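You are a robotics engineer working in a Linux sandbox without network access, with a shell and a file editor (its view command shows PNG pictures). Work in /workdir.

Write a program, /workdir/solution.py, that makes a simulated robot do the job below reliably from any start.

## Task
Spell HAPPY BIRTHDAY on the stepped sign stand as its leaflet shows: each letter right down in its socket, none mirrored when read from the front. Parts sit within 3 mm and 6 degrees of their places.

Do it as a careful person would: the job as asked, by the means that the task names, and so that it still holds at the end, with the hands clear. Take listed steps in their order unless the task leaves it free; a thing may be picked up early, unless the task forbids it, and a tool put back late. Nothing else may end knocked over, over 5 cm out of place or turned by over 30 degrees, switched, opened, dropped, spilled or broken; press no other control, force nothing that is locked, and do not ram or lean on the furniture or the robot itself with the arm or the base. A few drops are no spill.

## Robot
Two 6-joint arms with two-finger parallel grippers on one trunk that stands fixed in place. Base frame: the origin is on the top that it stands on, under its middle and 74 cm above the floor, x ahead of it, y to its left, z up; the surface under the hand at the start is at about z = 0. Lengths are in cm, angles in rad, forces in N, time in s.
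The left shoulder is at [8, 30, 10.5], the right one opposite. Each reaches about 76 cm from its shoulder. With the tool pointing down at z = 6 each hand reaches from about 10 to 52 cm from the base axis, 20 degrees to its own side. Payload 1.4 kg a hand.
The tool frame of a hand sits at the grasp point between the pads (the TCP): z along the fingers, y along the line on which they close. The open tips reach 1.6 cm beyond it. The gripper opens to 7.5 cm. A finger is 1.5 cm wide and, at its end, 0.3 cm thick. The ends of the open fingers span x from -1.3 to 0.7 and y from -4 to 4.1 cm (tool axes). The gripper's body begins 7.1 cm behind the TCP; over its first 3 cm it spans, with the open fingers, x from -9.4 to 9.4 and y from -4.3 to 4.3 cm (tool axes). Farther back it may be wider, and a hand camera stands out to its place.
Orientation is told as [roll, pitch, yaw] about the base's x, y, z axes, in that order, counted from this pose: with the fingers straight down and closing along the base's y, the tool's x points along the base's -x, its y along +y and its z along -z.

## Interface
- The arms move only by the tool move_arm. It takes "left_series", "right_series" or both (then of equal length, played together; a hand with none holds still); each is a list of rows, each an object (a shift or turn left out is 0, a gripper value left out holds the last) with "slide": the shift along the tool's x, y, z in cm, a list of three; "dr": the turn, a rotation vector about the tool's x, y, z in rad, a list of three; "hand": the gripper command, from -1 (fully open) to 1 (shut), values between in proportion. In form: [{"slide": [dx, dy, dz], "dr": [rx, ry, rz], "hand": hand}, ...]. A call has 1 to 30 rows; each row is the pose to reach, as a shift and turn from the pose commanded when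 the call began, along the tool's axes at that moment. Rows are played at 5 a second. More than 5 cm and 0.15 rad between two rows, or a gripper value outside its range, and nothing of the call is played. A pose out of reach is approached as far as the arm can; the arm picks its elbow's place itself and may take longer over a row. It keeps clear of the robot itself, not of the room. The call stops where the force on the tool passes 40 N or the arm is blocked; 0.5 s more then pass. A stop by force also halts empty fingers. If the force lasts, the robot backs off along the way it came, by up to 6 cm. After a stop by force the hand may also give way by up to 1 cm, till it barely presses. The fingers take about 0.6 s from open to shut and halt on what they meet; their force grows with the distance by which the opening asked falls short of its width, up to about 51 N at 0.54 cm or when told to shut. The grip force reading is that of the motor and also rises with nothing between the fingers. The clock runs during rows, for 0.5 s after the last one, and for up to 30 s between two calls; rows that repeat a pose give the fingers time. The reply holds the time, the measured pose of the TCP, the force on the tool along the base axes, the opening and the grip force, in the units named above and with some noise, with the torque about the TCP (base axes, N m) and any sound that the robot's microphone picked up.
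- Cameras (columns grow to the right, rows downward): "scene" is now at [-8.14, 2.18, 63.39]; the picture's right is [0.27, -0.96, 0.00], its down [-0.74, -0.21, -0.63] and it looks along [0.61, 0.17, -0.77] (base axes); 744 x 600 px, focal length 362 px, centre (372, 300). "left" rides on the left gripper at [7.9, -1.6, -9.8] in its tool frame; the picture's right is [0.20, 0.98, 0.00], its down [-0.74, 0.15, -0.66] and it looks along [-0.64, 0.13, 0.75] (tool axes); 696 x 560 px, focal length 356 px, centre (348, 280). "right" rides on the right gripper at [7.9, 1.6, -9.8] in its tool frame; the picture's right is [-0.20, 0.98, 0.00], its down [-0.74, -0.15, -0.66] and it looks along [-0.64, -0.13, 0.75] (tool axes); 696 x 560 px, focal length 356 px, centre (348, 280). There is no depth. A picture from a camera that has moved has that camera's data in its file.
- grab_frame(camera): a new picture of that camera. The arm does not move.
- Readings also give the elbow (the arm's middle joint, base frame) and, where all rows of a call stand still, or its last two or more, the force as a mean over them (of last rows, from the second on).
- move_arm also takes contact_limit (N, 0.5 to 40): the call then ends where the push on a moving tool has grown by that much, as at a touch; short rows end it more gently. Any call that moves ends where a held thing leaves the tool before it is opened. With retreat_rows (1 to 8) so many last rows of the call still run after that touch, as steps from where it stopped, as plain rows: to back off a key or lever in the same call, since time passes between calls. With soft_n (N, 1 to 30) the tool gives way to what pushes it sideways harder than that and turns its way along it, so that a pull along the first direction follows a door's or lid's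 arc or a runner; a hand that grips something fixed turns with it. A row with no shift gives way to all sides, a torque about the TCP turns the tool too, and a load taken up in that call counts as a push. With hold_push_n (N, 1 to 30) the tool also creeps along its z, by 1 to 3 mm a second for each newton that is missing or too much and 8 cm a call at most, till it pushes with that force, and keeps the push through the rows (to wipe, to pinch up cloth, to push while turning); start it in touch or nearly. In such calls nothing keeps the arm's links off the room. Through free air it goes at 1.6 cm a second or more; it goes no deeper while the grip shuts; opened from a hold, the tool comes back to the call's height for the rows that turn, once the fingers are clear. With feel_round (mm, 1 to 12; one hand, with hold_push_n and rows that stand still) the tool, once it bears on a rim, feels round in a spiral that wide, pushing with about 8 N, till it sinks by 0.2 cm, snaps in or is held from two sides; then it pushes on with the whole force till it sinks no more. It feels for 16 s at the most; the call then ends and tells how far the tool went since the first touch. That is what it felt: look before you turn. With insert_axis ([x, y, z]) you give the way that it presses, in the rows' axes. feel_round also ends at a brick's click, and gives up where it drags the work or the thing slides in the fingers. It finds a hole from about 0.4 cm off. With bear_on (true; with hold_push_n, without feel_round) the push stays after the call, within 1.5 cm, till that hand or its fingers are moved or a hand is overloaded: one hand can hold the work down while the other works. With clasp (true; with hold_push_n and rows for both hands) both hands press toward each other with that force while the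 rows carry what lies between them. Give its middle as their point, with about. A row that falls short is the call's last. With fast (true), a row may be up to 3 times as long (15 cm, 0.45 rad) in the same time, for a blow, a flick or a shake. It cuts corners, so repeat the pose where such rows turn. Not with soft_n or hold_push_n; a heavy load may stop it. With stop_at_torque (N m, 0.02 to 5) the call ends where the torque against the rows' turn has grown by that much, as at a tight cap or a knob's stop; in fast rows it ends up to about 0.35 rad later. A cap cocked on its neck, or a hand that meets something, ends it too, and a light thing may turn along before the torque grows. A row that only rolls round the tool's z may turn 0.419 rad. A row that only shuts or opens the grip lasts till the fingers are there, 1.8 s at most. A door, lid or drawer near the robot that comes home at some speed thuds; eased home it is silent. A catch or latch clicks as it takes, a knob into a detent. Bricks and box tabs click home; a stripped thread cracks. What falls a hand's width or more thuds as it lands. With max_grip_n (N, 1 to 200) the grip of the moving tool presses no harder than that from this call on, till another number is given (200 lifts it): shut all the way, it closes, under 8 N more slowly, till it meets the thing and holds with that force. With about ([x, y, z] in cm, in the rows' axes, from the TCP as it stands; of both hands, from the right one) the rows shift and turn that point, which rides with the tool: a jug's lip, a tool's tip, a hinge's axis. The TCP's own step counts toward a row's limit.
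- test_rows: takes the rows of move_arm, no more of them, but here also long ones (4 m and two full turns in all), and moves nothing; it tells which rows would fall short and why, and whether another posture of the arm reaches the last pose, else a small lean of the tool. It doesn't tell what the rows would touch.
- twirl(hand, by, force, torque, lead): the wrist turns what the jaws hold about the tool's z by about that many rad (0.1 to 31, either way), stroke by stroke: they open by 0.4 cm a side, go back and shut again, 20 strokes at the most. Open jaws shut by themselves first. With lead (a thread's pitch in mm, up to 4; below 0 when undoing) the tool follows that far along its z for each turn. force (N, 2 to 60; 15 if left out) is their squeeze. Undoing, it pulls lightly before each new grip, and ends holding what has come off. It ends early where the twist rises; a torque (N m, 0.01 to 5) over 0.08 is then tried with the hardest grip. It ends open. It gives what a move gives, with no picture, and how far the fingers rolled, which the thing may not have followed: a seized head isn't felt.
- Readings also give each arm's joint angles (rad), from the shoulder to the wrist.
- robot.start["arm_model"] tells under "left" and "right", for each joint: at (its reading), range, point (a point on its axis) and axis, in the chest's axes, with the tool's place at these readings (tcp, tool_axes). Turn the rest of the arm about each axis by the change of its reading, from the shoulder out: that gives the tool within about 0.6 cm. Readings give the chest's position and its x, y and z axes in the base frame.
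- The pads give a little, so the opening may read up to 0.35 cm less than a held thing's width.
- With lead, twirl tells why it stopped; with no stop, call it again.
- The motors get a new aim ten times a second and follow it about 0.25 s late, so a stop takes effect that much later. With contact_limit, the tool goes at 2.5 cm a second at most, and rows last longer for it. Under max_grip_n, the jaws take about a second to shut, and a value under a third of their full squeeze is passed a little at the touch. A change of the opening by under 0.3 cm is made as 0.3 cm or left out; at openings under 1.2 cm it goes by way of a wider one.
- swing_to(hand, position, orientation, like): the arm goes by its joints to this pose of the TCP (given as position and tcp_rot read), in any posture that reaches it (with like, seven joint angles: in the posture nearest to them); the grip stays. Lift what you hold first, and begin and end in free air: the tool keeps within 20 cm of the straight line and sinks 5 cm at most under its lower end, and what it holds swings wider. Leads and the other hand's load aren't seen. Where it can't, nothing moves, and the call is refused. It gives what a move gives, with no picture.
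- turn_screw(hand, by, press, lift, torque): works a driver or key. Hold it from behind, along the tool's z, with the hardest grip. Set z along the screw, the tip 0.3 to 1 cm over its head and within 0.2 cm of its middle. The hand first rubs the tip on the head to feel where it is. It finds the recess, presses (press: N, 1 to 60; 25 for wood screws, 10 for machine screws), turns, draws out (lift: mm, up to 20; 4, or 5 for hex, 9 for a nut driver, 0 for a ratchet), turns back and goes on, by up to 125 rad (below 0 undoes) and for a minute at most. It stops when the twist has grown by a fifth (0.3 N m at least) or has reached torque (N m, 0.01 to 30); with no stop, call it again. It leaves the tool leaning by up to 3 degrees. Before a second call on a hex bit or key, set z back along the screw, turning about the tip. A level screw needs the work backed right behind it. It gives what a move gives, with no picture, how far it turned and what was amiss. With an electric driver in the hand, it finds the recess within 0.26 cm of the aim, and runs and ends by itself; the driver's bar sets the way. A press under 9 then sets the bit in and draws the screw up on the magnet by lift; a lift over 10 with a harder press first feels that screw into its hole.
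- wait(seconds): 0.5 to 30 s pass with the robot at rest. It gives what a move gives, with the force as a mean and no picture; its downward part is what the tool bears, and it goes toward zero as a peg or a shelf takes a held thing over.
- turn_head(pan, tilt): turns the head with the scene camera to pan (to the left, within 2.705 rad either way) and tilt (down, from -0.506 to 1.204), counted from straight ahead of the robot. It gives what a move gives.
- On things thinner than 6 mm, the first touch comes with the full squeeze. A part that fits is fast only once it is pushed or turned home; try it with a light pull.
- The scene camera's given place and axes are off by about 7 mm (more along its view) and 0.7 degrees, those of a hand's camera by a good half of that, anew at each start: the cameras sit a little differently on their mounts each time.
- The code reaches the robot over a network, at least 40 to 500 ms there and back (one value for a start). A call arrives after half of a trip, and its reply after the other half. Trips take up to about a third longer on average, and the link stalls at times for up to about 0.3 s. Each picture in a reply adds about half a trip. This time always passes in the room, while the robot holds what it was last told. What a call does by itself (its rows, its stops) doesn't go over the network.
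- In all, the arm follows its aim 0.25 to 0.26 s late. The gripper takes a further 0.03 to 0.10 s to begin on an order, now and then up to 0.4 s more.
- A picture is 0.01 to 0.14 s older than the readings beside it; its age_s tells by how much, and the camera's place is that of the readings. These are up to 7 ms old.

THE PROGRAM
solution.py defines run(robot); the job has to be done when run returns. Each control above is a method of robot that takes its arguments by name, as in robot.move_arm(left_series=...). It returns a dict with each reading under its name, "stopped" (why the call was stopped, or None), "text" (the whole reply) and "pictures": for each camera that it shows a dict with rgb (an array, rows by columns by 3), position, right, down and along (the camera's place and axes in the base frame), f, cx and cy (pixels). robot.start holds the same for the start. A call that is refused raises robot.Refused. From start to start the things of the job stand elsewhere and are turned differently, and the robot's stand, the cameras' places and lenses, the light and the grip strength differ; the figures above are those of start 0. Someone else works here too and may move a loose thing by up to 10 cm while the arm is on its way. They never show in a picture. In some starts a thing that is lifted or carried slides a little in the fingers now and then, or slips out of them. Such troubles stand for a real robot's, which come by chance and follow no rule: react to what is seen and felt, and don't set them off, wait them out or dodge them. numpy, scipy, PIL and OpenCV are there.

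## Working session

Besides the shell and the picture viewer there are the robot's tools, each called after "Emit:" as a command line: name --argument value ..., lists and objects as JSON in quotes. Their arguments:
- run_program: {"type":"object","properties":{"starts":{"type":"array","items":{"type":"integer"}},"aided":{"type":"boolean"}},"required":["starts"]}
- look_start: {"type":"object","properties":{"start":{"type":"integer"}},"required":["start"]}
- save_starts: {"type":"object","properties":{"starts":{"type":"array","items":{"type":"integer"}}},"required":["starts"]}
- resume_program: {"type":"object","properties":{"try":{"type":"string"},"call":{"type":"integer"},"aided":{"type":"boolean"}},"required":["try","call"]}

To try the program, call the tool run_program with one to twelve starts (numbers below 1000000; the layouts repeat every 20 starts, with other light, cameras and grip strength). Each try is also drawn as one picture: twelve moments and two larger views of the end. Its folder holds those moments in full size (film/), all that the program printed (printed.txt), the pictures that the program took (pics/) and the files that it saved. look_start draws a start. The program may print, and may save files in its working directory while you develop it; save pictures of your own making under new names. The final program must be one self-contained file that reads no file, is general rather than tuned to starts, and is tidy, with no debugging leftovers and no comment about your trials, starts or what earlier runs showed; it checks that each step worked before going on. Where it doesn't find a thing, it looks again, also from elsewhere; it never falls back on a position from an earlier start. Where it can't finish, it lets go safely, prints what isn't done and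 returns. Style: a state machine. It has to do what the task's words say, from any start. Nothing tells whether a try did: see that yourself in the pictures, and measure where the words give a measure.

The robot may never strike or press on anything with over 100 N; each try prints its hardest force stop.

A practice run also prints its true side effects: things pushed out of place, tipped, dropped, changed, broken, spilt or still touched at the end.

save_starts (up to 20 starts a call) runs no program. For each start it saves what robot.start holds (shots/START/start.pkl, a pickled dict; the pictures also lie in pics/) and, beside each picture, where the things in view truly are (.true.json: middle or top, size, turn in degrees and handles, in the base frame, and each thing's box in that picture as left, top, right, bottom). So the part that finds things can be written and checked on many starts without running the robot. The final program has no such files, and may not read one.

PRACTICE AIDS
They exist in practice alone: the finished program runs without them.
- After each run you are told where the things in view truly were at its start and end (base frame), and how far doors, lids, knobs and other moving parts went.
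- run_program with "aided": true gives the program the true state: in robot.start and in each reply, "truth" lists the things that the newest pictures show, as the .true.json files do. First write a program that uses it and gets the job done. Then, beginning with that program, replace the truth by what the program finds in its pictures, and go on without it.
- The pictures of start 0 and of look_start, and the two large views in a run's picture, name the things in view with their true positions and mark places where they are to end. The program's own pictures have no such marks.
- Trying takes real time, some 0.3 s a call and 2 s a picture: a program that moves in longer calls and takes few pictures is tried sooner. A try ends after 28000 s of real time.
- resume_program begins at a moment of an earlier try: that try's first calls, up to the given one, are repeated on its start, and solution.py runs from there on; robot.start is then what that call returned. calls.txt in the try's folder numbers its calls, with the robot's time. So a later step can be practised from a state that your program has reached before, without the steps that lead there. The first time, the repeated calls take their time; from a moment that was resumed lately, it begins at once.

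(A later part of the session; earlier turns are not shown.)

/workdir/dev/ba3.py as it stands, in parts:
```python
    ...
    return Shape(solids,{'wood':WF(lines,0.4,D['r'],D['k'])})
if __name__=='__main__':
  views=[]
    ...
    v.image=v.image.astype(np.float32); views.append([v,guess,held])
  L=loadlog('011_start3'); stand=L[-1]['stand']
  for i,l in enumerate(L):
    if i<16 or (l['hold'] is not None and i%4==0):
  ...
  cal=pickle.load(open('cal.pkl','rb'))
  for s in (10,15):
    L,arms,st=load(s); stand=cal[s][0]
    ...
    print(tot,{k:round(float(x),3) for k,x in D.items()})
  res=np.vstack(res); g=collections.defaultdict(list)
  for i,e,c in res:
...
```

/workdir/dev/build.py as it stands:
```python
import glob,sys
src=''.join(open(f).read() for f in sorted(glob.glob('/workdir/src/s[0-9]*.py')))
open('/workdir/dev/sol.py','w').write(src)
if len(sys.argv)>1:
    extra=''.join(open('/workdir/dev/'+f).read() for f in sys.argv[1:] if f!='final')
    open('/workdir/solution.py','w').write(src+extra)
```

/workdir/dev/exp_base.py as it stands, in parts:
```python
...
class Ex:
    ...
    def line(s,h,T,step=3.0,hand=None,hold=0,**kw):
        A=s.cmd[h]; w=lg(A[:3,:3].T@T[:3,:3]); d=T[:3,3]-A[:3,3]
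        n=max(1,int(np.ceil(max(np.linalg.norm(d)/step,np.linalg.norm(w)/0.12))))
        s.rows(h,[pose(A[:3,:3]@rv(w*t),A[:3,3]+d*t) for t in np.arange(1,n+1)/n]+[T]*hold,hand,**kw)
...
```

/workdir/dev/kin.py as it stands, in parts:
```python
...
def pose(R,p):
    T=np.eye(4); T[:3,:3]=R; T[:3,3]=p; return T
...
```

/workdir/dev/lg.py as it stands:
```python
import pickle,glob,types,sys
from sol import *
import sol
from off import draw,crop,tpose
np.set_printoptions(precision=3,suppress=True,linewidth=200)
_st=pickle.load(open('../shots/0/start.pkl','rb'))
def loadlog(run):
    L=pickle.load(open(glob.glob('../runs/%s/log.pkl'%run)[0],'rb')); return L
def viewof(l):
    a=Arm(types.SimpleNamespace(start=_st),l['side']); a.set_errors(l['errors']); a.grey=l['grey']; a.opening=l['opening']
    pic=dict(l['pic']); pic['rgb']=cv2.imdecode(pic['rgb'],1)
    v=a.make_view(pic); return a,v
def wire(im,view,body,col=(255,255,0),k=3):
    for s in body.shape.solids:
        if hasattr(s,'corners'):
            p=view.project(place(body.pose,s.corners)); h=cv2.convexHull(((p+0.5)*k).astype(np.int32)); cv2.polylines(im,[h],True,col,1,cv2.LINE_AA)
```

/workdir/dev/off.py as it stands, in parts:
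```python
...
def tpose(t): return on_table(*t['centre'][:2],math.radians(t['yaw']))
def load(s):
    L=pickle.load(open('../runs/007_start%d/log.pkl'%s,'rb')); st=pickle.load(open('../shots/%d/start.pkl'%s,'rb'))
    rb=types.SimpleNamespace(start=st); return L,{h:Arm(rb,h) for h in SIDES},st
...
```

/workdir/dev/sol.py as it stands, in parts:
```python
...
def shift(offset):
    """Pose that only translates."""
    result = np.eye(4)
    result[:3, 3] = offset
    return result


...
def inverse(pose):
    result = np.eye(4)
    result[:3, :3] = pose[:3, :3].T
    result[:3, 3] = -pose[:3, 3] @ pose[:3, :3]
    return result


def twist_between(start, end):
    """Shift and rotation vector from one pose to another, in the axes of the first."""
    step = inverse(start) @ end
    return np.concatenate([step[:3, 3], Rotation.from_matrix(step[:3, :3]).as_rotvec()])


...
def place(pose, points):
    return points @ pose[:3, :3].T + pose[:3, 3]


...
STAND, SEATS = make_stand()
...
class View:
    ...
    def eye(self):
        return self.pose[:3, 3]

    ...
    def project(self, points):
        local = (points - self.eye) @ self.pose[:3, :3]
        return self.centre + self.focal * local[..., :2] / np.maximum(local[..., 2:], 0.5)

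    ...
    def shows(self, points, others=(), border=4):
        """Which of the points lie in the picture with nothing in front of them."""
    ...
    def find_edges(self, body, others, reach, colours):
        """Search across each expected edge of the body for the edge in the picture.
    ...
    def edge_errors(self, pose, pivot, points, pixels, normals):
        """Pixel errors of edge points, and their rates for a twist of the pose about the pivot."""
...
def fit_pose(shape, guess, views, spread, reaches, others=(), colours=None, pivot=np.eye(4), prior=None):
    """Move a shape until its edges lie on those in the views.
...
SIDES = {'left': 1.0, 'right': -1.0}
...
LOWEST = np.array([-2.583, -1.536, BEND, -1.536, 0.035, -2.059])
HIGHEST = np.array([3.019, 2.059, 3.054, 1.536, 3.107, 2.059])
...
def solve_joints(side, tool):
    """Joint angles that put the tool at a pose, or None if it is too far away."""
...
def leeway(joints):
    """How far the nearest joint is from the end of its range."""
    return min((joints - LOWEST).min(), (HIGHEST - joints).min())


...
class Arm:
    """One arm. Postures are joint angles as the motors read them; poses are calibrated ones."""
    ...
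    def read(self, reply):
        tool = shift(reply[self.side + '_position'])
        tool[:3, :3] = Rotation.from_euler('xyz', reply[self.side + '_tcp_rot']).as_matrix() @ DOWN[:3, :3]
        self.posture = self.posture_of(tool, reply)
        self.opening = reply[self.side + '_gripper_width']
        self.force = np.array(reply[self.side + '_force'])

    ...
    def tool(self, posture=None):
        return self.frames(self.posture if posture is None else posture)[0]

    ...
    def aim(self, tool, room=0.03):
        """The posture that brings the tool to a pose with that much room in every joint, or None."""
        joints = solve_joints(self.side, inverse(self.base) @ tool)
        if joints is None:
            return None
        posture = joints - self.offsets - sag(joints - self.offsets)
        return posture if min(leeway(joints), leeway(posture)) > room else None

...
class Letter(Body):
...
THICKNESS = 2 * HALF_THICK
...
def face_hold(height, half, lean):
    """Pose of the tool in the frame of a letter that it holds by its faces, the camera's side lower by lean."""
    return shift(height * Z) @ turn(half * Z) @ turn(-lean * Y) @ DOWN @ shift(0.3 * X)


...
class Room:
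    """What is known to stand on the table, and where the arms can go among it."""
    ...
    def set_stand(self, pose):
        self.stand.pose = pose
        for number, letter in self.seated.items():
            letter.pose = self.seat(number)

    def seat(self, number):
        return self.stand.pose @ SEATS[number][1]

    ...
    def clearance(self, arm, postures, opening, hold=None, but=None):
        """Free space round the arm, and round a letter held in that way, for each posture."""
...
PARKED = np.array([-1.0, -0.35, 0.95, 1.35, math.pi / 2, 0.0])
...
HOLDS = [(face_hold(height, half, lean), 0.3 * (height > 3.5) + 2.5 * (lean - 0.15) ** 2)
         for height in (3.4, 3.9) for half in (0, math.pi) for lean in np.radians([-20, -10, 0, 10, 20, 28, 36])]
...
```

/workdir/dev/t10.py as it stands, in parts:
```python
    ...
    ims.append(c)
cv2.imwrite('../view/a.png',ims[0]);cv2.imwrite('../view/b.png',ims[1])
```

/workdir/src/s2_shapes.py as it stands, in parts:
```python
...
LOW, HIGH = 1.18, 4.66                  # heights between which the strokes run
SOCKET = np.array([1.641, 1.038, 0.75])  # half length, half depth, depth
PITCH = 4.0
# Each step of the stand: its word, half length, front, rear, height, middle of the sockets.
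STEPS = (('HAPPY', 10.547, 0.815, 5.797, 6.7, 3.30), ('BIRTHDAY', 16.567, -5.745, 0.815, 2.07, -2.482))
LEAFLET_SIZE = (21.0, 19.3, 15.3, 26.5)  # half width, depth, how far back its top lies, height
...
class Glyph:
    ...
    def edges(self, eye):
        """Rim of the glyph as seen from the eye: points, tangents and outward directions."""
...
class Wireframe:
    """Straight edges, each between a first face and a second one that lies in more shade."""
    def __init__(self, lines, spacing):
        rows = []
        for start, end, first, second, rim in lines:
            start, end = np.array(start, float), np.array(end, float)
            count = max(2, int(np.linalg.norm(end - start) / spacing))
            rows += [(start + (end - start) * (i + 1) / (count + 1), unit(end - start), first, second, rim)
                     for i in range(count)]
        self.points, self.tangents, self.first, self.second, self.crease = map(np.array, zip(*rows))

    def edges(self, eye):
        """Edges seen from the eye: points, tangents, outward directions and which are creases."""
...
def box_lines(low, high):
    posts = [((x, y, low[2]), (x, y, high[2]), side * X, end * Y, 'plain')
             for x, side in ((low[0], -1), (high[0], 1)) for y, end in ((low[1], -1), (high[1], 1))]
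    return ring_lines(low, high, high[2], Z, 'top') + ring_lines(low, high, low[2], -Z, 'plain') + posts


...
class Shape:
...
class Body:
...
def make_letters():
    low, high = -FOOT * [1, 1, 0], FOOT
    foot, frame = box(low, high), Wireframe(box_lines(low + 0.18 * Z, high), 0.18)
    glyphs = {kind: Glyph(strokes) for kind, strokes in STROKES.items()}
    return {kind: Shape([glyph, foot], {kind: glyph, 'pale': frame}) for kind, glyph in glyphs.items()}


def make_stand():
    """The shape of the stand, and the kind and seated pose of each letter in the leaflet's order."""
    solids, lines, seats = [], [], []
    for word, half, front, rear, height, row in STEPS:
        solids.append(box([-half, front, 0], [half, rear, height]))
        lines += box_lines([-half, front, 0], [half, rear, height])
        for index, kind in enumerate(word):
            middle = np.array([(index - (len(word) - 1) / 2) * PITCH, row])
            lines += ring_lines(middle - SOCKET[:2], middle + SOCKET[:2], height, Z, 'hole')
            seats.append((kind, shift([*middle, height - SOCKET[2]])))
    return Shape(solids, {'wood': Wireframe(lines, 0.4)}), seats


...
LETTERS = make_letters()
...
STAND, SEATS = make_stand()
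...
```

```bash
cd /workdir/dev; python - <<'E'
import json,glob
for s in range(20):
    f=glob.glob('../shots/%d/pics/*scene*.true.json'%s)[0]; d=json.load(open(f))
    T=d if isinstance(d,list) else d.get('things',d)
    for t in T:
        if 'birthday sign stand' in t['name']: print(s,{k:v for k,v in t.items() if k not in('name','box')})
E
python - <<'E'
s=open('/workdir/dev/ba3.py').read()
s=s.replace("  for i,l in enumerate(L):","  for i,l in enumerate(L if sys.argv[1]=='3' else []):").replace("for s in (10,15):","for s in [int(sys.argv[1])]:").replace("  res=np.vstack(res); g=","  if len(sys.argv)<3: sys.exit()\n  res=np.vstack(res); g=")
open('/workdir/dev/ba3.py','w').write(s)
E
for s in 3 10 15; do python ba3.py $s | tail -2; done
```

```text
0 {'centre': [36.2, 15.6, 3.4], 'size': [33.2, 11.6, 6.8], 'yaw': -86.0, 'tilt': 0, 'foot_top_z': [0.0, 6.8]}
1 {'centre': [39.1, 15.8, 3.4], 'size': [33.2, 11.6, 6.8], 'yaw': -92.0, 'tilt': 0, 'foot_top_z': [0.0, 6.8]}
2 {'centre': [42.7, 17.5, 3.4], 'size': [33.2, 11.6, 6.8], 'yaw': -98.0, 'tilt': 0, 'foot_top_z': [0.0, 6.8]}
3 {'centre': [38.9, 6.9, 3.4], 'size': [33.2, 11.6, 6.8], 'yaw': -87.0, 'tilt': 0, 'foot_top_z': [0.0, 6.8]}
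4 {'centre': [35.7, 12.4, 3.4], 'size': [33.2, 11.6, 6.8], 'yaw': -86.0, 'tilt': 0, 'foot_top_z': [0.0, 6.8]}
5 {'centre': [35.3, 16.1, 3.4], 'size': [33.2, 11.6, 6.8], 'yaw': -88.0, 'tilt': 0, 'foot_top_z': [0.0, 6.8]}
6 {'centre': [45.3, 10.4, 3.4], 'size': [33.2, 11.6, 6.8], 'yaw': -86.0, 'tilt': 0, 'foot_top_z': [0.0, 6.8]}
7 {'centre': [44.2, 15.1, 3.4], 'size': [33.2, 11.6, 6.8], 'yaw': -89.0, 'tilt': 0, 'foot_top_z': [0.0, 6.8]}
8 {'centre': [43.3, 20.3, 3.4], 'size': [33.2, 11.6, 6.8], 'yaw': -95.0, 'tilt': 0, 'foot_top_z': [0.0, 6.8]}
9 {'centre': [43.0, 24.0, 3.4], 'size': [33.2, 11.6, 6.8], 'yaw': -96.0, 'tilt': 0, 'foot_top_z': [0.0, 6.8]}
10 {'centre': [38.1, 9.1, 3.4], 'size': [33.2, 11.6, 6.8], 'yaw': -86.0, 'tilt': 0, 'foot_top_z': [0.0, 6.8]}
11 {'centre': [36.9, -0.3, 3.4], 'size': [33.2, 11.6, 6.8], 'yaw': -91.0, 'tilt': 0, 'foot_top_z': [0.0, 6.8]}
12 {'centre': [42.6, 21.7, 3.4], 'size': [33.2, 11.6, 6.8], 'yaw': -95.0, 'tilt': 0, 'foot_top_z': [0.0, 6.8]}
13 {'centre': [45.4, 4.0, 3.4], 'size': [33.2, 11.6, 6.8], 'yaw': -94.0, 'tilt': 0, 'foot_top_z': [0.0, 6.8]}
14 {'centre': [37.8, 18.3, 3.4], 'size': [33.2, 11.6, 6.8], 'yaw': -87.0, 'tilt': 0, 'foot_top_z': [0.0, 6.8]}
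15 {'centre': [41.0, 8.4, 3.4], 'size': [33.2, 11.6, 6.8], 'yaw': -92.0, 'tilt': 0, 'foot_top_z': [0.0, 6.8]}
16 {'centre': [40.8, 13.0, 3.4], 'size': [33.2, 11.6, 6.8], 'yaw': -91.0, 'tilt': 0, 'foot_top_z': [0.0, 6.8]}
17 {'centre': [42.4, 13.2, 3.4], 'size': [33.2, 11.6, 6.8], 'yaw': -91.0, 'tilt': 0, 'foot_top_z': [0.0, 6.8]}
18 {'centre': [42.1, 20.3, 3.4], 'size': [33.2, 11.6, 6.8], 'yaw': -92.0, 'tilt': 0, 'foot_top_z': [0.0, 6.8]}
19 {'centre': [43.5, 23.2, 3.4], 'size': [33.2, 11.6, 6.8], 'yaw': -94.0, 'tilt': 0, 'foot_top_z': [0.0, 6.8]}
with lens [0.048 0.005] %
21764 {'L2': 10.557, 'y0': -5.767, 'y1': 0.845, 'y1b': 0.764, 'y2': 5.775, 'h1': 2.114, 'h2': 6.7, 'sx': 1.642, 'sy': 1.038, 'c1': -2.519, 'c2': 3.3, 'L1': 16.57, 'hb': 0.0, 'r': 0.009, 'k': 0.3}
with lens [0.026 0.046] %
11488 {'L2': 10.554, 'y0': -5.759, 'y1': 0.847, 'y1b': 0.766, 'y2': 5.768, 'h1': 2.11, 'h2': 6.7, 'sx': 1.638, 'sy': 1.03, 'c1': -2.514, 'c2': 3.3, 'L1': 16.565, 'hb': 0.0, 'r': -0.004, 'k': 0.3}
with lens [ 0.073 -0.005] %
9923 {'L2': 10.556, 'y0': -5.765, 'y1': 0.836, 'y1b': 0.758, 'y2': 5.776, 'h1': 2.11, 'h2': 6.7, 'sx': 1.642, 'sy': 1.038, 'c1': -2.519, 'c2': 3.3, 'L1': 16.575, 'hb': 0.0, 'r': 0.007, 'k': 0.3}
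```

```bash
cd /workdir; python - <<'E'
p='src/s2_shapes.py'; s=open(p).read()
s=s.replace("SOCKET = np.array([1.641, 1.038, 0.75])  # half length, half depth, depth","SOCKET = np.array([1.64, 1.04, 0.8])    # half length, half depth, depth")
s=s.replace("STEPS = (('HAPPY', 10.547, 0.815, 5.797, 6.7, 3.30), ('BIRTHDAY', 16.567, -5.745, 0.815, 2.07, -2.482))","STEPS = (('HAPPY', 10.6, 0.8, 5.8, 6.8, 3.3), ('BIRTHDAY', 16.6, -5.8, 0.8, 2.2, -2.5))\nBEVEL = 0.04                            # how far inside the outer edges of the stand they appear")
s=s.replace("""        lines += box_lines([-half, front, 0], [half, rear, height])
""","""        outline = box_lines([BEVEL - half, front + BEVEL, 0.1], [half - BEVEL, rear - BEVEL, height])
        lines += [line for line in outline if word == 'HAPPY' or min(line[0][1], line[1][1]) < 0]
""")
s=s.replace("""    return Shape(solids, {'wood': Wireframe(lines, 0.4)}), seats""","""    return Shape(solids, {'wood': Wireframe(lines, {'hole': 0.3, 'top': 0.8, 'plain': 1.0})}), seats""")
s=s.replace("int(np.linalg.norm(end - start) / spacing))","int(np.linalg.norm(end - start) / spacing[rim]))")
s=s.replace("Wireframe(box_lines(low + 0.18 * Z, high), 0.18)","Wireframe(box_lines(low + 0.18 * Z, high), {'top': 0.18, 'plain': 0.18})")
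open(p,'w').write(s)
E
cd dev; python build.py; cat > t11.py <<'E'
from lg import *
L=loadlog('011_start3'); ims=[]
for l in L:
    if l['state'] not in ('over','pushed','hover'): continue
    a,v=viewof(l); hp=a.tool()@inverse(l['hold']); held=[Body(LETTERS['H'],hp)]; seat=l['errand'][3]
    g=fit_pose(STAND,shift(-0.1*Z)@l['stand'],[v],[.5,.5,.5,.02,.02,.02],(6,4,3,3,3),held,pivot=seat@shift(.75*Z))
    f=fit_pose(LETTERS['H'],hp,[v],[.3,.3,.3,.02,.03,.02],(6,4,3,3),pivot=l['hold'])
    print(l['n'],l['state'][:4],g.hits,g.sought,twist_between(l['stand']@seat,g.pose@seat),f.hits,f.sought,twist_between(g.pose@seat,f.pose))
    if l['n'] in (153,161):
        im=cv2.imdecode(l['pic']['rgb'],1)[:,:,::-1]; k=6
        c=cv2.resize(im[150:350,300:420],None,fx=k,fy=k,interpolation=cv2.INTER_CUBIC)
        for b,col in ((Body(STAND,g.pose),(255,0,0)),(Body(LETTERS['H'],g.pose@seat),(0,255,0))):
            for rim in b.shape.rims.values():
                P=place(b.pose,rim.edges(place(inverse(b.pose),v.eye))[0]); P=P[v.shows(P,[b]+held*(b.shape is STAND))]
                for q in v.project(P): cv2.circle(c,tuple((((q+0.5)-[300,150])*k*16-8).astype(int)),24,col,-1,cv2.LINE_AA,4)
        ims.append(c)
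cv2.imwrite('../view/a.png',np.hstack(ims)); print(seat)
E
python t11.py
```

```text
64 hove 242 342 [-0.05  -0.057 -0.174  0.007  0.001  0.001] 66 105 [ 0.175  0.185  2.286  0.005 -0.009 -0.011]
70 over 232 341 [-0.057  0.067 -0.061 -0.009  0.001  0.   ] 66 104 [ 0.143 -0.05   1.276  0.013 -0.007 -0.007]
72 push 229 317 [-0.107 -0.007 -0.217  0.008  0.    -0.001] 70 104 [ 0.126  0.106  0.86  -0.012  0.005  0.006]
79 over 266 337 [-0.061 -0.025 -0.157  0.007 -0.    -0.   ] 65 104 [ 0.305  0.11   1.245  0.002 -0.009 -0.   ]
81 push 241 328 [-0.055 -0.05  -0.214  0.008 -0.    -0.001] 67 104 [ 0.259  0.05   0.854 -0.007 -0.003  0.003]
87 over 245 337 [-0.09  -0.001 -0.166  0.007 -0.    -0.002] 65 104 [ 0.144  0.108  1.301  0.002 -0.007  0.   ]
89 push 257 335 [-0.078  0.004 -0.197  0.008 -0.    -0.001] 58 104 [-0.039 -0.007  0.671 -0.009 -0.001  0.   ]
96 over 243 327 [-0.072 -0.    -0.16   0.007  0.001 -0.002] 66 104 [ 0.235  0.178  1.352 -0.003 -0.006  0.008]
98 push 258 324 [-0.025 -0.023 -0.041  0.001 -0.004 -0.003] 70 104 [ 0.065  0.095  0.681 -0.01   0.005  0.013]
105 over 223 339 [-0.047 -0.007 -0.133  0.     0.     0.   ] 68 104 [ 0.24   0.039  1.338  0.009 -0.011 -0.001]
107 push 246 339 [-0.099  0.018 -0.181  0.005  0.    -0.001] 68 104 [ 0.019 -0.126  0.745 -0.011  0.003 -0.006]
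114 over 254 325 [-0.002 -0.048 -0.144  0.006  0.     0.   ] 68 105 [ 0.323  0.127  1.224 -0.002 -0.009 -0.001]
116 push 216 328 [ 0.037 -0.011 -0.175  0.001  0.001  0.002] 66 104 [ 0.268 -0.005  0.827 -0.011  0.    -0.003]
123 over 220 337 [-0.036  0.054 -0.069 -0.01   0.     0.   ] 67 106 [-0.008 -0.025  1.178  0.018 -0.013  0.002]
125 push 256 335 [-0.044 -0.048 -0.223  0.008 -0.001  0.   ] 57 104 [-0.079  0.006  0.625 -0.004 -0.001  0.006]
132 over 240 326 [-0.066 -0.014 -0.156  0.006  0.001 -0.   ] 65 104 [ 0.195  0.322  1.235 -0.    -0.01  -0.001]
134 push 234 318 [-0.058  0.026 -0.134  0.002 -0.001 -0.002] 65 104 [ 0.068  0.251  0.763 -0.01   0.004  0.012]
141 over 237 344 [ 0.028  0.029 -0.069 -0.008  0.001  0.002] 68 106 [ 0.184 -0.187  1.133  0.013 -0.01  -0.002]
143 push 258 333 [-0.028 -0.041 -0.193  0.006 -0.     0.   ] 68 104 [ 0.203 -0.109  0.857 -0.015  0.005 -0.003]
150 over 254 325 [-0.16   0.032 -0.149  0.006  0.    -0.003] 71 105 [ 0.307  0.169  1.04   0.001 -0.008  0.015]
153 push 258 329 [-0.126  0.001 -0.131  0.006 -0.    -0.003] 48 102 [-0.415 -0.055  0.012 -0.019  0.037  0.027]
158 over 255 320 [-0.029 -0.041 -0.152  0.005  0.     0.   ] 64 104 [ 0.335  0.349  1.277  0.    -0.005  0.003]
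161 push 236 325 [-0.125  0.067 -0.145  0.002  0.001  0.   ] 46 106 [-0.4   -0.105 -0.007 -0.048  0.022  0.021]
166 over 228 324 [-0.055  0.003 -0.175  0.007 -0.     0.002] 61 104 [-0.036  0.313  1.275  0.    -0.01  -0.   ]
169 push 254 330 [-0.204  0.067 -0.234  0.006  0.    -0.002] 49 102 [-0.416 -0.066 -0.077 -0.015  0.013  0.032]
177 over 238 342 [-0.006  0.053 -0.068 -0.008  0.     0.004] 66 105 [-0.061 -0.189  1.202  0.019 -0.008 -0.002]
180 push 254 335 [-0.187  0.022 -0.26   0.006 -0.002 -0.002] 48 104 [-0.427 -0.062 -0.048  0.007  0.025  0.023]
188 over 237 341 [-0.053 -0.002 -0.176  0.008  0.     0.002] 66 106 [ 0.515  0.072  1.399  0.002 -0.012 -0.003]
191 push 240 347 [ 0.013  0.087 -0.218 -0.    -0.004  0.001] 70 105 [ 0.189 -0.365  0.892 -0.063  0.052 -0.017]
[[-1.   -0.    0.   -8.  ]
 [ 0.   -1.    0.    3.3 ]
 [ 0.    0.    1.    5.95]
 [ 0.    0.    0.    1.  ]]
```

View /workdir/view/a.png

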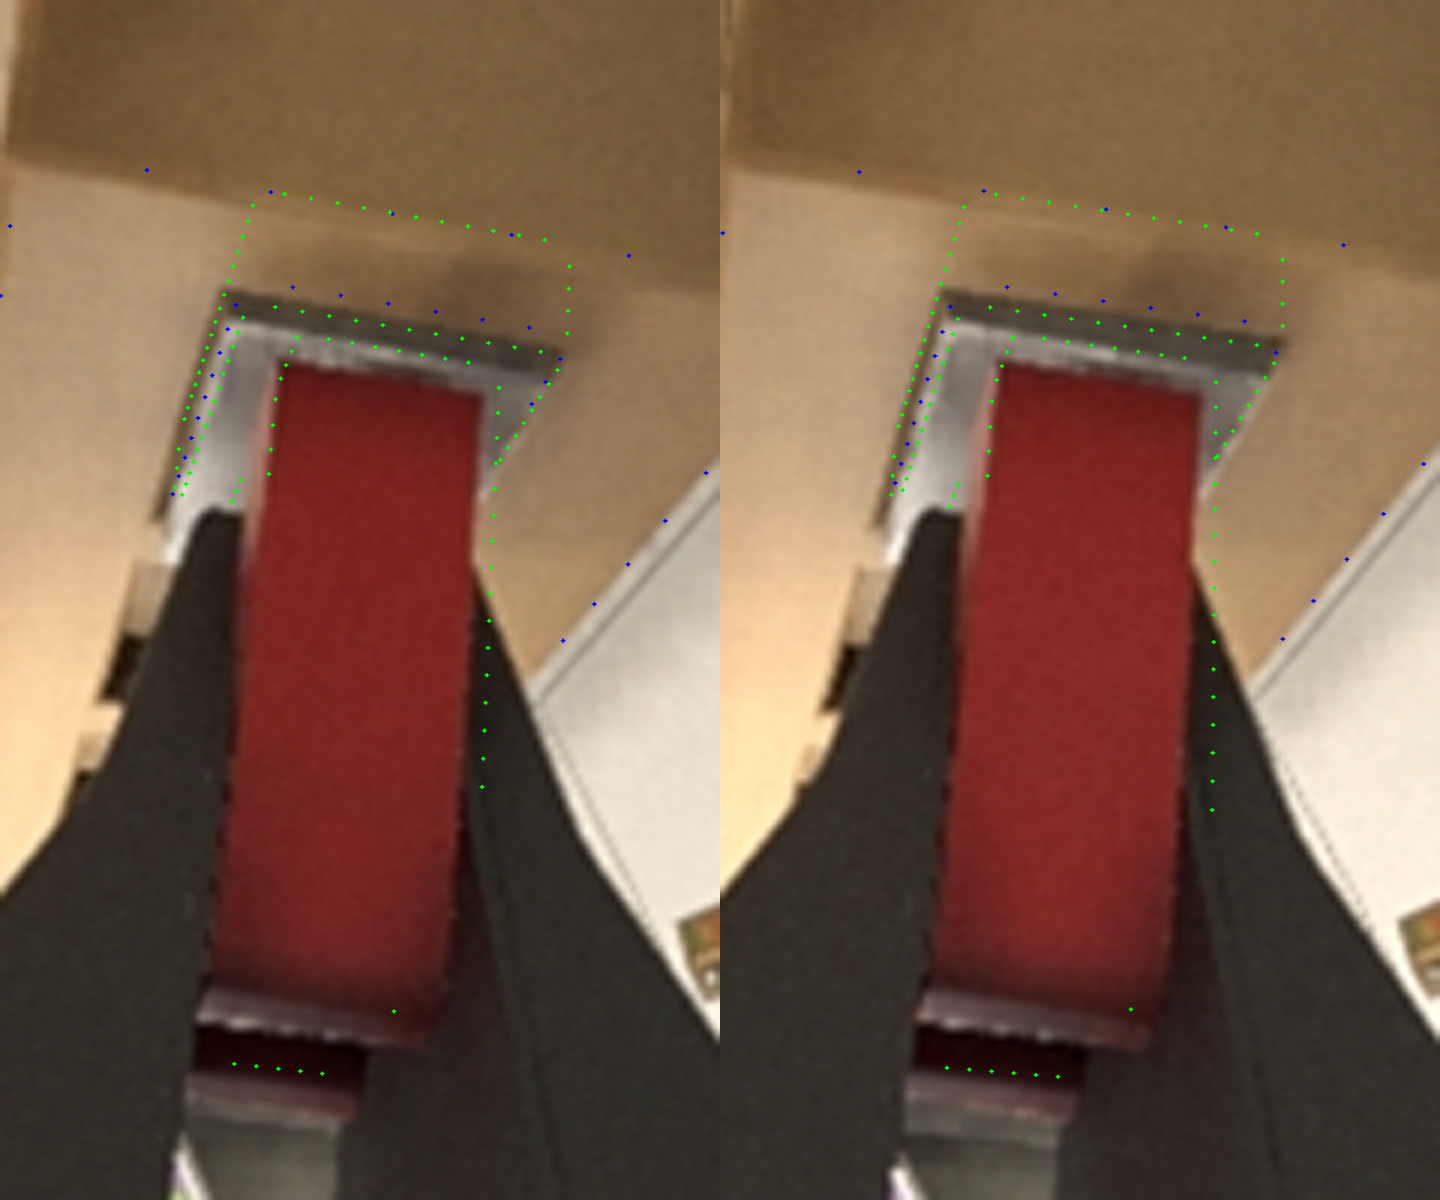

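```bash
cd /workdir/dev; cat >> lg.py <<'E'
def resid(l,v,S,pose,held,roi=(140,0,490,300),k=4,reach=5):
    im=cv2.imdecode(l['pic']['rgb'],1)[:,:,::-1]; x0,y0,x1,y1=roi
    c=cv2.resize(im[y0:y1,x0:x1],None,fx=k,fy=k,interpolation=cv2.INTER_CUBIC)
    P,uv,n,_=v.find_edges(Body(S,pose),held,reach,None); e=v.edge_errors(pose,np.eye(4),P,uv,n)[0]
    for q,ee,nn in zip(v.project(place(pose,P)),e,n):
        p=((q+0.5)-[x0,y0])*k-0.5; cv2.circle(c,tuple((p*16).astype(int)),20,(0,0,255),-1,cv2.LINE_AA,4); cv2.line(c,tuple((p*16).astype(int)),tuple(((p-ee*nn*20)*16).astype(int)),(255,0,0),1,cv2.LINE_AA,4)
    return c
E
cat > t12.py <<'E'
from lg import *
import copy
L=loadlog('011_start3'); ims=[]
W=copy.copy(STAND.rims['wood']); m=W.crease=='hole'
for k in list(W.__dict__): setattr(W,k,getattr(W,k)[m])
S=Shape(STAND.solids,{'wood':W})
for l in L:
    if l['n']!=70: continue
    a,v=viewof(l); hp=a.tool()@inverse(l['hold']); held=[Body(LETTERS['H'],hp)]; seat=l['errand'][3]
    g=fit_pose(S,shift(-0.1*Z)@l['stand'],[v],[.5,.5,.5,.02,.02,.02],(6,6,6,6,6,6,4,3,3),held,pivot=seat@shift(.75*Z))
    print(l['n'],l['state'][:4],g.hits,g.sought,twist_between(l['stand']@seat,g.pose@seat),np.sqrt(np.diag(np.linalg.inv(g.information))))
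    cv2.imwrite('../view/a.png',resid(l,v,STAND,g.pose,held))
E
python t12.py
```

```text
70 over 181 246 [-0.026  0.061 -0.037 -0.009  0.     0.   ] [0.047 0.027 0.049 0.005 0.002 0.001]
```

View /workdir/view/a.png

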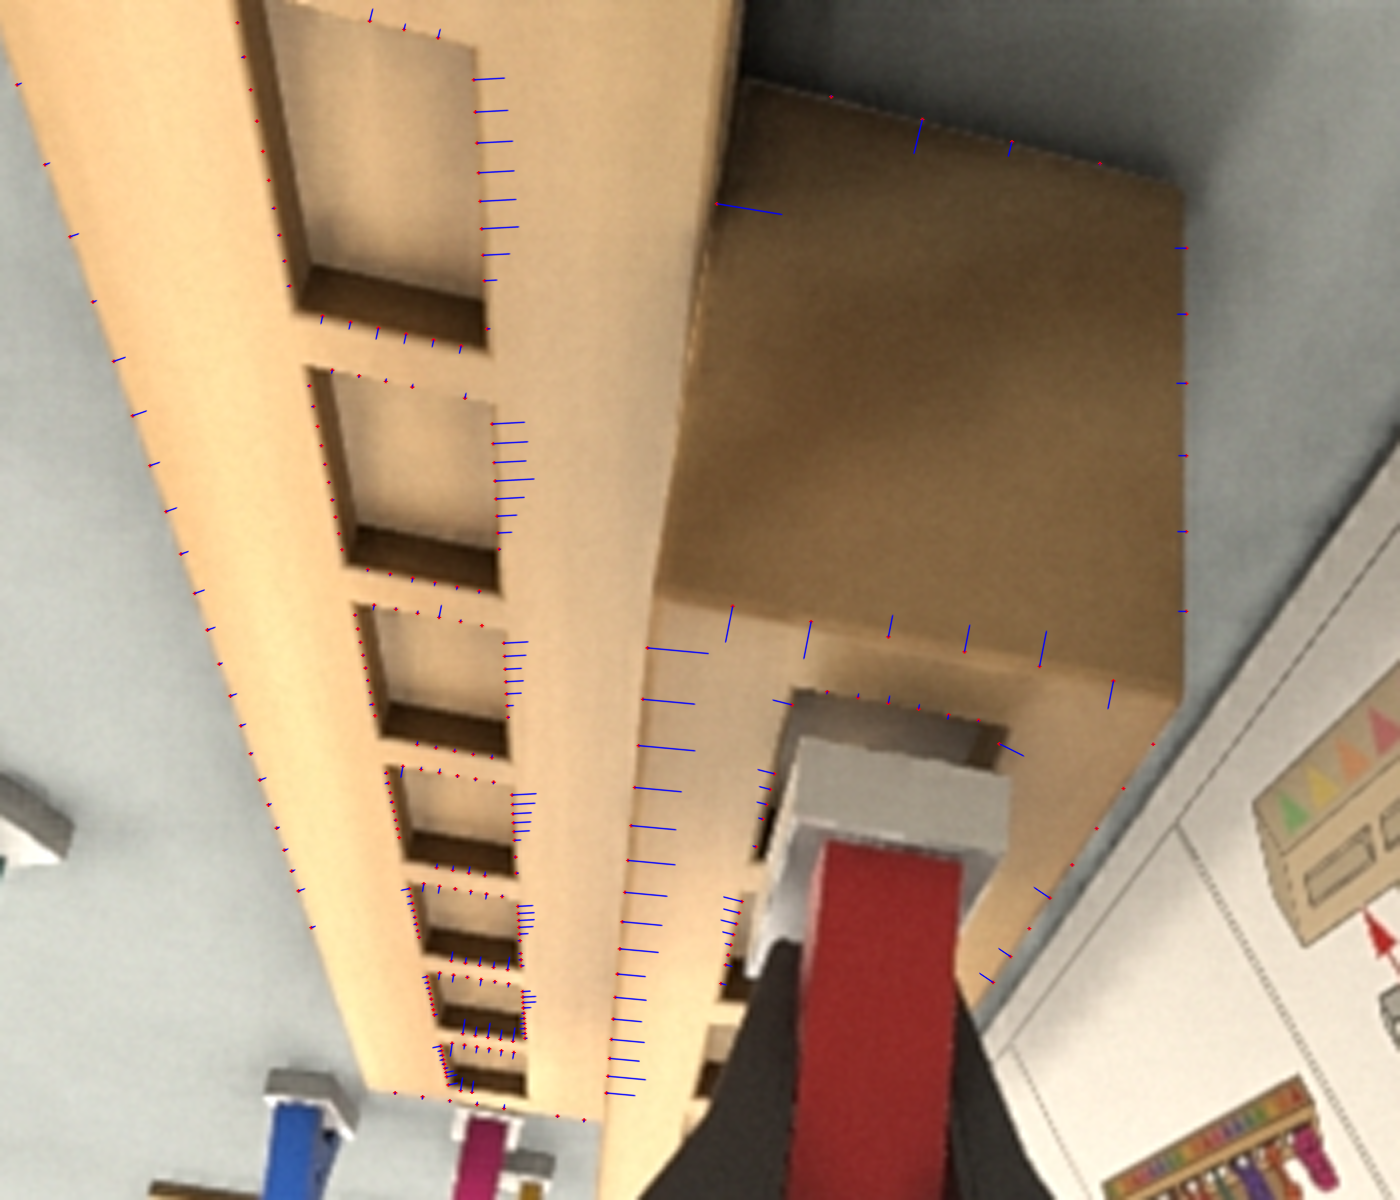

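```bash
cd /workdir/dev; cat > t13.py <<'E'
from lg import *
import json
def layout(s):
    T={}
    for f in glob.glob('../shots/%d/pics/*.true.json'%s):
        d=json.load(open(f)); d=d if isinstance(d,list) else d.get('things',d)
        for t in d: T[(t['name'],tuple(t['centre']))]=t
    return list(T.values())
def setup(s):
    arms=[Arm(types.SimpleNamespace(start=_st),h) for h in SIDES]; room=Room(arms)
    for a in arms: a.posture=a.command=PARKED
    for t in layout(s):
        if t['name']=='birthday sign stand': room.set_stand(tpose(t)); room.leaflet.pose=room.stand.pose@shift(9.2*Y)
        if t['name'].endswith('sign letter'):
            k=t['name'].split()[1].upper(); room.loose.append(Letter(LETTERS[k],tpose(t),k,1,1,20))
    return arms,room
if __name__=='__main__':
  for s in range(20):
    arms,room=setup(s); out=[]
    for n,(kind,seat) in enumerate(SEATS):
        best={}
        for a in arms:
            for hold,c in HOLDS:
                tool=room.seat(n)@hold
                if a.aim(tool,0.06) is None or min(room.clearance(a,a.aim(tool),w)[0] for w in (THICKNESS,2.3))<0.1: continue
                r=0
                while r<7 and a.aim(shift((r+.5)*Z)@tool,0.04) is not None: r+=.5
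                best[a.side[0]]=max(best.get(a.side[0],0),r)
        out.append('/'.join('%s'%best.get(k,'-') for k in 'lr'))
        room.seated[n]=Letter(LETTERS[kind],room.seat(n),kind,1,1,0)
    print(s,room.stand.pose[:2,3],len(room.loose),' '.join(out).replace('.0',''))
E
python t13.py
```

```text
Traceback (most recent call last):
  File "/workdir/dev/t13.py", line 19, in <module>
    arms,room=setup(s); out=[]
              ~~~~~^^^
  File "/workdir/dev/t13.py", line 10, in setup
    arms=[Arm(types.SimpleNamespace(start=_st),h) for h in SIDES]; room=Room(arms)
                                          ^^^
NameError: name '_st' is not defined
```

```bash
cd /workdir/dev; sed -i 's/_st\b/ST0/g' lg.py t13.py; python t13.py
```

```text
0 [36.2 15.6] 12 7/- 7/- 7/0.5 7/5.5 7/7 7/- 7/- 7/4.5 7/7 7/7 7/7 7/7 7/7
1 [39.1 15.8] 13 6.5/- 7/- 7/- 7/4 7/7 7/- 7/- 7/0 7/7 7/7 7/7 7/7 7/7
2 [42.7 17.5] 13 3/- 3/- 4/- 5.5/- 7/4.5 7/- 7/- 7/- 7/- 7/7 7/7 7/7 7/7
3 [38.9  6.9] 13 7/- 7/3.5 7/7 7/7 7/7 7/2.5 7/7 7/7 7/7 7/7 7/7 7/7 7/7
4 [35.7 12.4] 13 7/- 7/0.5 7/5.5 7/7 7/7 7/- 7/4 7/7 7/7 7/7 7/7 7/7 7/7
5 [35.3 16.1] 12 7/- 7/- 7/2 7/6.5 7/7 7/- 7/- 7/4.5 7/7 7/7 7/7 7/7 7/7
6 [45.3 10.4] 13 7/- 7/- 7/- 7/- 6.5/0 7/- 7/- 7/- 7/5.5 7/7 7/7 7/7 7/7
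7 [44.2 15.1] 13 5/- 6/- 7/- 7/- 7/- 7/- 7/- 7/- 7/0.5 7/6.5 7/7 7/7 7/7
8 [43.3 20.3] 12 3/- 3/- 4/- 5/- 7/- 7/- 7/- 7/- 7/- 7/1.5 7/7 7/7 7/7
9 [43. 24.] 13 5/- 3.5/- 3.5/- 4/- 6/- 7/- 7/- 7/- 7/- 7/- 7/3.5 7/7 7/7
10 [38.1  9.1] 13 7/- 7/1.5 7/6 7/7 7/7 7/- 7/6.5 7/7 7/7 7/7 7/7 7/7 7/7
11 [36.9 -0.3] 13 7/7 7/7 7/7 7/7 7/7 7/7 7/7 7/7 7/7 7/7 7/7 7/7 7/7
12 [42.6 21.7] 13 4/- 3.5/- 4/- 5/- 7/- 7/- 7/- 7/- 7/- 7/- 7/7 7/7 7/7
13 [45.4  4. ] 13 4.5/- 5/- 4.5/3 3/6 0.5/7 7/- 7/3.5 7/7 7/7 7/7 7/7 7/7 7/7
14 [37.8 18.3] 13 7/- 7/- 7/- 7/0 7/5 7/- 7/- 7/- 7/4.5 7/7 7/7 7/7 7/7
15 [41.   8.4] 13 7/- 7/- 7/4.5 7/7 7/7 7/- 7/3.5 7/7 7/7 7/7 7/7 7/7 7/7
16 [40.8 13. ] 13 7/- 7/- 7/- 7/4 7/7 7/- 7/- 7/3 7/7 7/7 7/7 7/7 7/7
17 [42.4 13.2] 13 6/- 7/- 7/- 7/1.5 7/5.5 7/- 7/- 7/- 7/7 7/7 7/7 7/7 7/7
18 [42.1 20.3] 13 4/- 4/- 5.5/- 7/- 7/- 7/- 7/- 7/- 7/- 7/2.5 7/7 7/7 7/7
19 [43.5 23.2] 13 4/- 3/- 3.5/- 4.5/- 6.5/- 7/- 7/- 7/- 7/- 7/- 7/3.5 7/7 7/7
```

```bash
cd /workdir/dev; python - <<'E'
from lg import *
cal=pickle.load(open('cal.pkl','rb'))
for s in cal:
    for h,e in cal[s][1].items(): print(s,h,e[:6],e[6:9],e[12:])
from t13 import setup
for s in (2,8,19,13):
  arms,room=setup(s); a=arms[0]
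  for n in (0,1,2):
    row=[]
    for lean in (-20,-10,0,10,20,28,36):
      for half in (0,math.pi):
        q=solve_joints('left',shift(0*Z)@room.seat(n)@face_hold(3.4,half,math.radians(lean)))
        row.append('%d/%d:%s'%(lean,half>0,'-' if q is None else '%.2f(%d)'%(leeway(q),np.minimum(q-LOWEST,HIGHEST-q).argmin())))
    print(s,n,' '.join(row))
print(ST0['arm_model']['left'])
E
```

```text
3 left [-0.004 -0.001  0.002 -0.008 -0.007  0.023] [-0.255 -0.056 -0.579] [ 0.804  0.222 -0.327  0.004 -0.017]
3 right [-0.001 -0.003 -0.001 -0.073 -0.015  0.035] [ 0.398 -0.331 -0.445] [-0.804 -0.222 -0.161 -0.006 -0.017]
10 left [ 0.006  0.002 -0.001 -0.046 -0.021 -0.009] [-0.176  0.116  0.028] [-0.839  0.089 -0.16   0.004 -0.018]
10 right [ 0.002 -0.002  0.003  0.045  0.037 -0.024] [-0.176  0.303 -0.034] [ 0.839 -0.089 -0.188 -0.005 -0.013]
15 left [ 0.001 -0.004  0.008  0.026  0.012 -0.027] [ 0.02   0.223 -0.128] [-0.039  0.11  -0.281  0.002 -0.013]
15 right [ 0.001 -0.004  0.004  0.017 -0.015  0.038] [0.221 0.244 0.194] [ 0.039 -0.11  -0.424  0.    -0.017]
2 0 -20/0:0.16(3) -20/1:0.14(3) -10/0:0.17(3) -10/1:0.16(3) 0/0:0.18(3) 0/1:0.17(3) 10/0:0.16(3) 10/1:0.17(3) 20/0:0.13(3) 20/1:0.15(3) 28/0:0.10(3) 28/1:0.12(3) 36/0:0.05(3) 36/1:0.08(3)
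2 1 -20/0:0.09(3) -20/1:0.20(3) -10/0:0.13(3) -10/1:0.20(3) 0/0:0.16(3) 0/1:0.18(3) 10/0:0.18(3) 10/1:0.15(3) 20/0:0.18(3) 20/1:0.10(3) 28/0:0.17(3) 28/1:0.05(3) 36/0:0.14(3) 36/1:-0.02(3)
2 2 -20/0:0.00(3) -20/1:0.25(3) -10/0:0.08(3) -10/1:0.22(3) 0/0:0.14(3) 0/1:0.18(3) 10/0:0.18(3) 10/1:0.12(3) 20/0:0.21(3) 20/1:0.04(3) 28/0:0.22(3) 28/1:-0.04(3) 36/0:0.23(3) 36/1:-0.13(3)
8 0 -20/0:0.17(3) -20/1:0.12(3) -10/0:0.18(3) -10/1:0.15(3) 0/0:0.18(3) 0/1:0.17(3) 10/0:0.16(3) 10/1:0.17(3) 20/0:0.13(3) 20/1:0.16(3) 28/0:0.08(3) 28/1:0.14(3) 36/0:0.03(3) 36/1:0.10(3)
8 1 -20/0:0.11(3) -20/1:0.19(3) -10/0:0.15(3) -10/1:0.19(3) 0/0:0.17(3) 0/1:0.18(3) 10/0:0.18(3) 10/1:0.16(3) 20/0:0.17(3) 20/1:0.12(3) 28/0:0.15(3) 28/1:0.07(3) 36/0:0.12(3) 36/1:0.01(3)
8 2 -20/0:0.03(3) -20/1:0.24(3) -10/0:0.09(3) -10/1:0.22(3) 0/0:0.15(3) 0/1:0.18(3) 10/0:0.18(3) 10/1:0.13(3) 20/0:0.21(3) 20/1:0.06(3) 28/0:0.21(3) 28/1:-0.01(3) 36/0:0.21(3) 36/1:-0.10(3)
19 0 -20/0:0.21(3) -20/1:0.09(3) -10/0:0.20(3) -10/1:0.13(3) 0/0:0.18(3) 0/1:0.16(3) 10/0:0.15(3) 10/1:0.18(3) 20/0:0.10(3) 20/1:0.19(3) 28/0:0.04(3) 28/1:0.18(3) 36/0:-0.03(3) 36/1:0.16(3)
19 1 -20/0:0.15(3) -20/1:0.16(3) -10/0:0.17(3) -10/1:0.17(3) 0/0:0.18(3) 0/1:0.18(3) 10/0:0.17(3) 10/1:0.17(3) 20/0:0.15(3) 20/1:0.15(3) 28/0:0.12(3) 28/1:0.11(3) 36/0:0.07(3) 36/1:0.07(3)
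19 2 -20/0:0.08(3) -20/1:0.21(3) -10/0:0.13(3) -10/1:0.21(3) 0/0:0.16(3) 0/1:0.18(3) 10/0:0.18(3) 10/1:0.15(3) 20/0:0.19(3) 20/1:0.09(3) 28/0:0.19(3) 28/1:0.04(3) 36/0:0.17(3) 36/1:-0.04(3)
13 0 -20/0:- -20/1:0.23(3) -10/0:- -10/1:0.14(3) 0/0:- 0/1:0.02(3) 10/0:-0.01(3) 10/1:-0.13(3) 20/0:0.12(3) 20/1:- 28/0:0.20(3) 28/1:- 36/0:0.27(3) 36/1:-
13 1 -20/0:- -20/1:0.25(3) -10/0:- -10/1:0.12(3) 0/0:- 0/1:-0.05(3) 10/0:- 10/1:- 20/0:0.08(3) 20/1:- 28/0:0.20(3) 28/1:- 36/0:0.31(3) 36/1:-
13 2 -20/0:- -20/1:0.17(5) -10/0:- -10/1:0.07(3) 0/0:- 0/1:- 10/0:- 10/1:- 20/0:- 20/1:- 28/0:0.18(3) 28/1:- 36/0:0.33(3) 36/1:-
{'at': [0.00663, 0.43878, 0.0, 1.32313, 1.39783, 1.56748, 0.00733], 'range': [[-2.58309, 3.01942], [-1.53589, 2.05949], [0.0, 0.0], [0.03491, 3.05433], [-1.53589, 1.53589], [0.03491, 3.10669], [-2.05949, 2.05949]], 'point': [[6.0, 30.0, -4.09], [8.0, 29.98, 0.0], [8.0, 29.98, 0.0], [19.21, 29.91, 23.9], [44.41, 29.74, 25.14], [48.22, 29.72, 17.67], [44.21, 29.74, 14.21]], 'axis': [[0.0, 0.0, -1.0], [0.0066, 1.0, 0.0], [0.0, 0.0, 0.0], [0.0066, 1.0, 0.0], [0.0066, 1.0, 0.0], [0.9998, -0.0066, -0.018], [0.0181, 0.0032, 0.9998]], 'slides': [False, False, False, False, False, False, False], 'tcp': [39.57, 29.69, 1.2], 'tool_axes': [[-0.9998, -0.0007, 0.0181], [-0.0008, 1.0, -0.0032], [-0.0181, -0.0032, -0.9998]]}
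```

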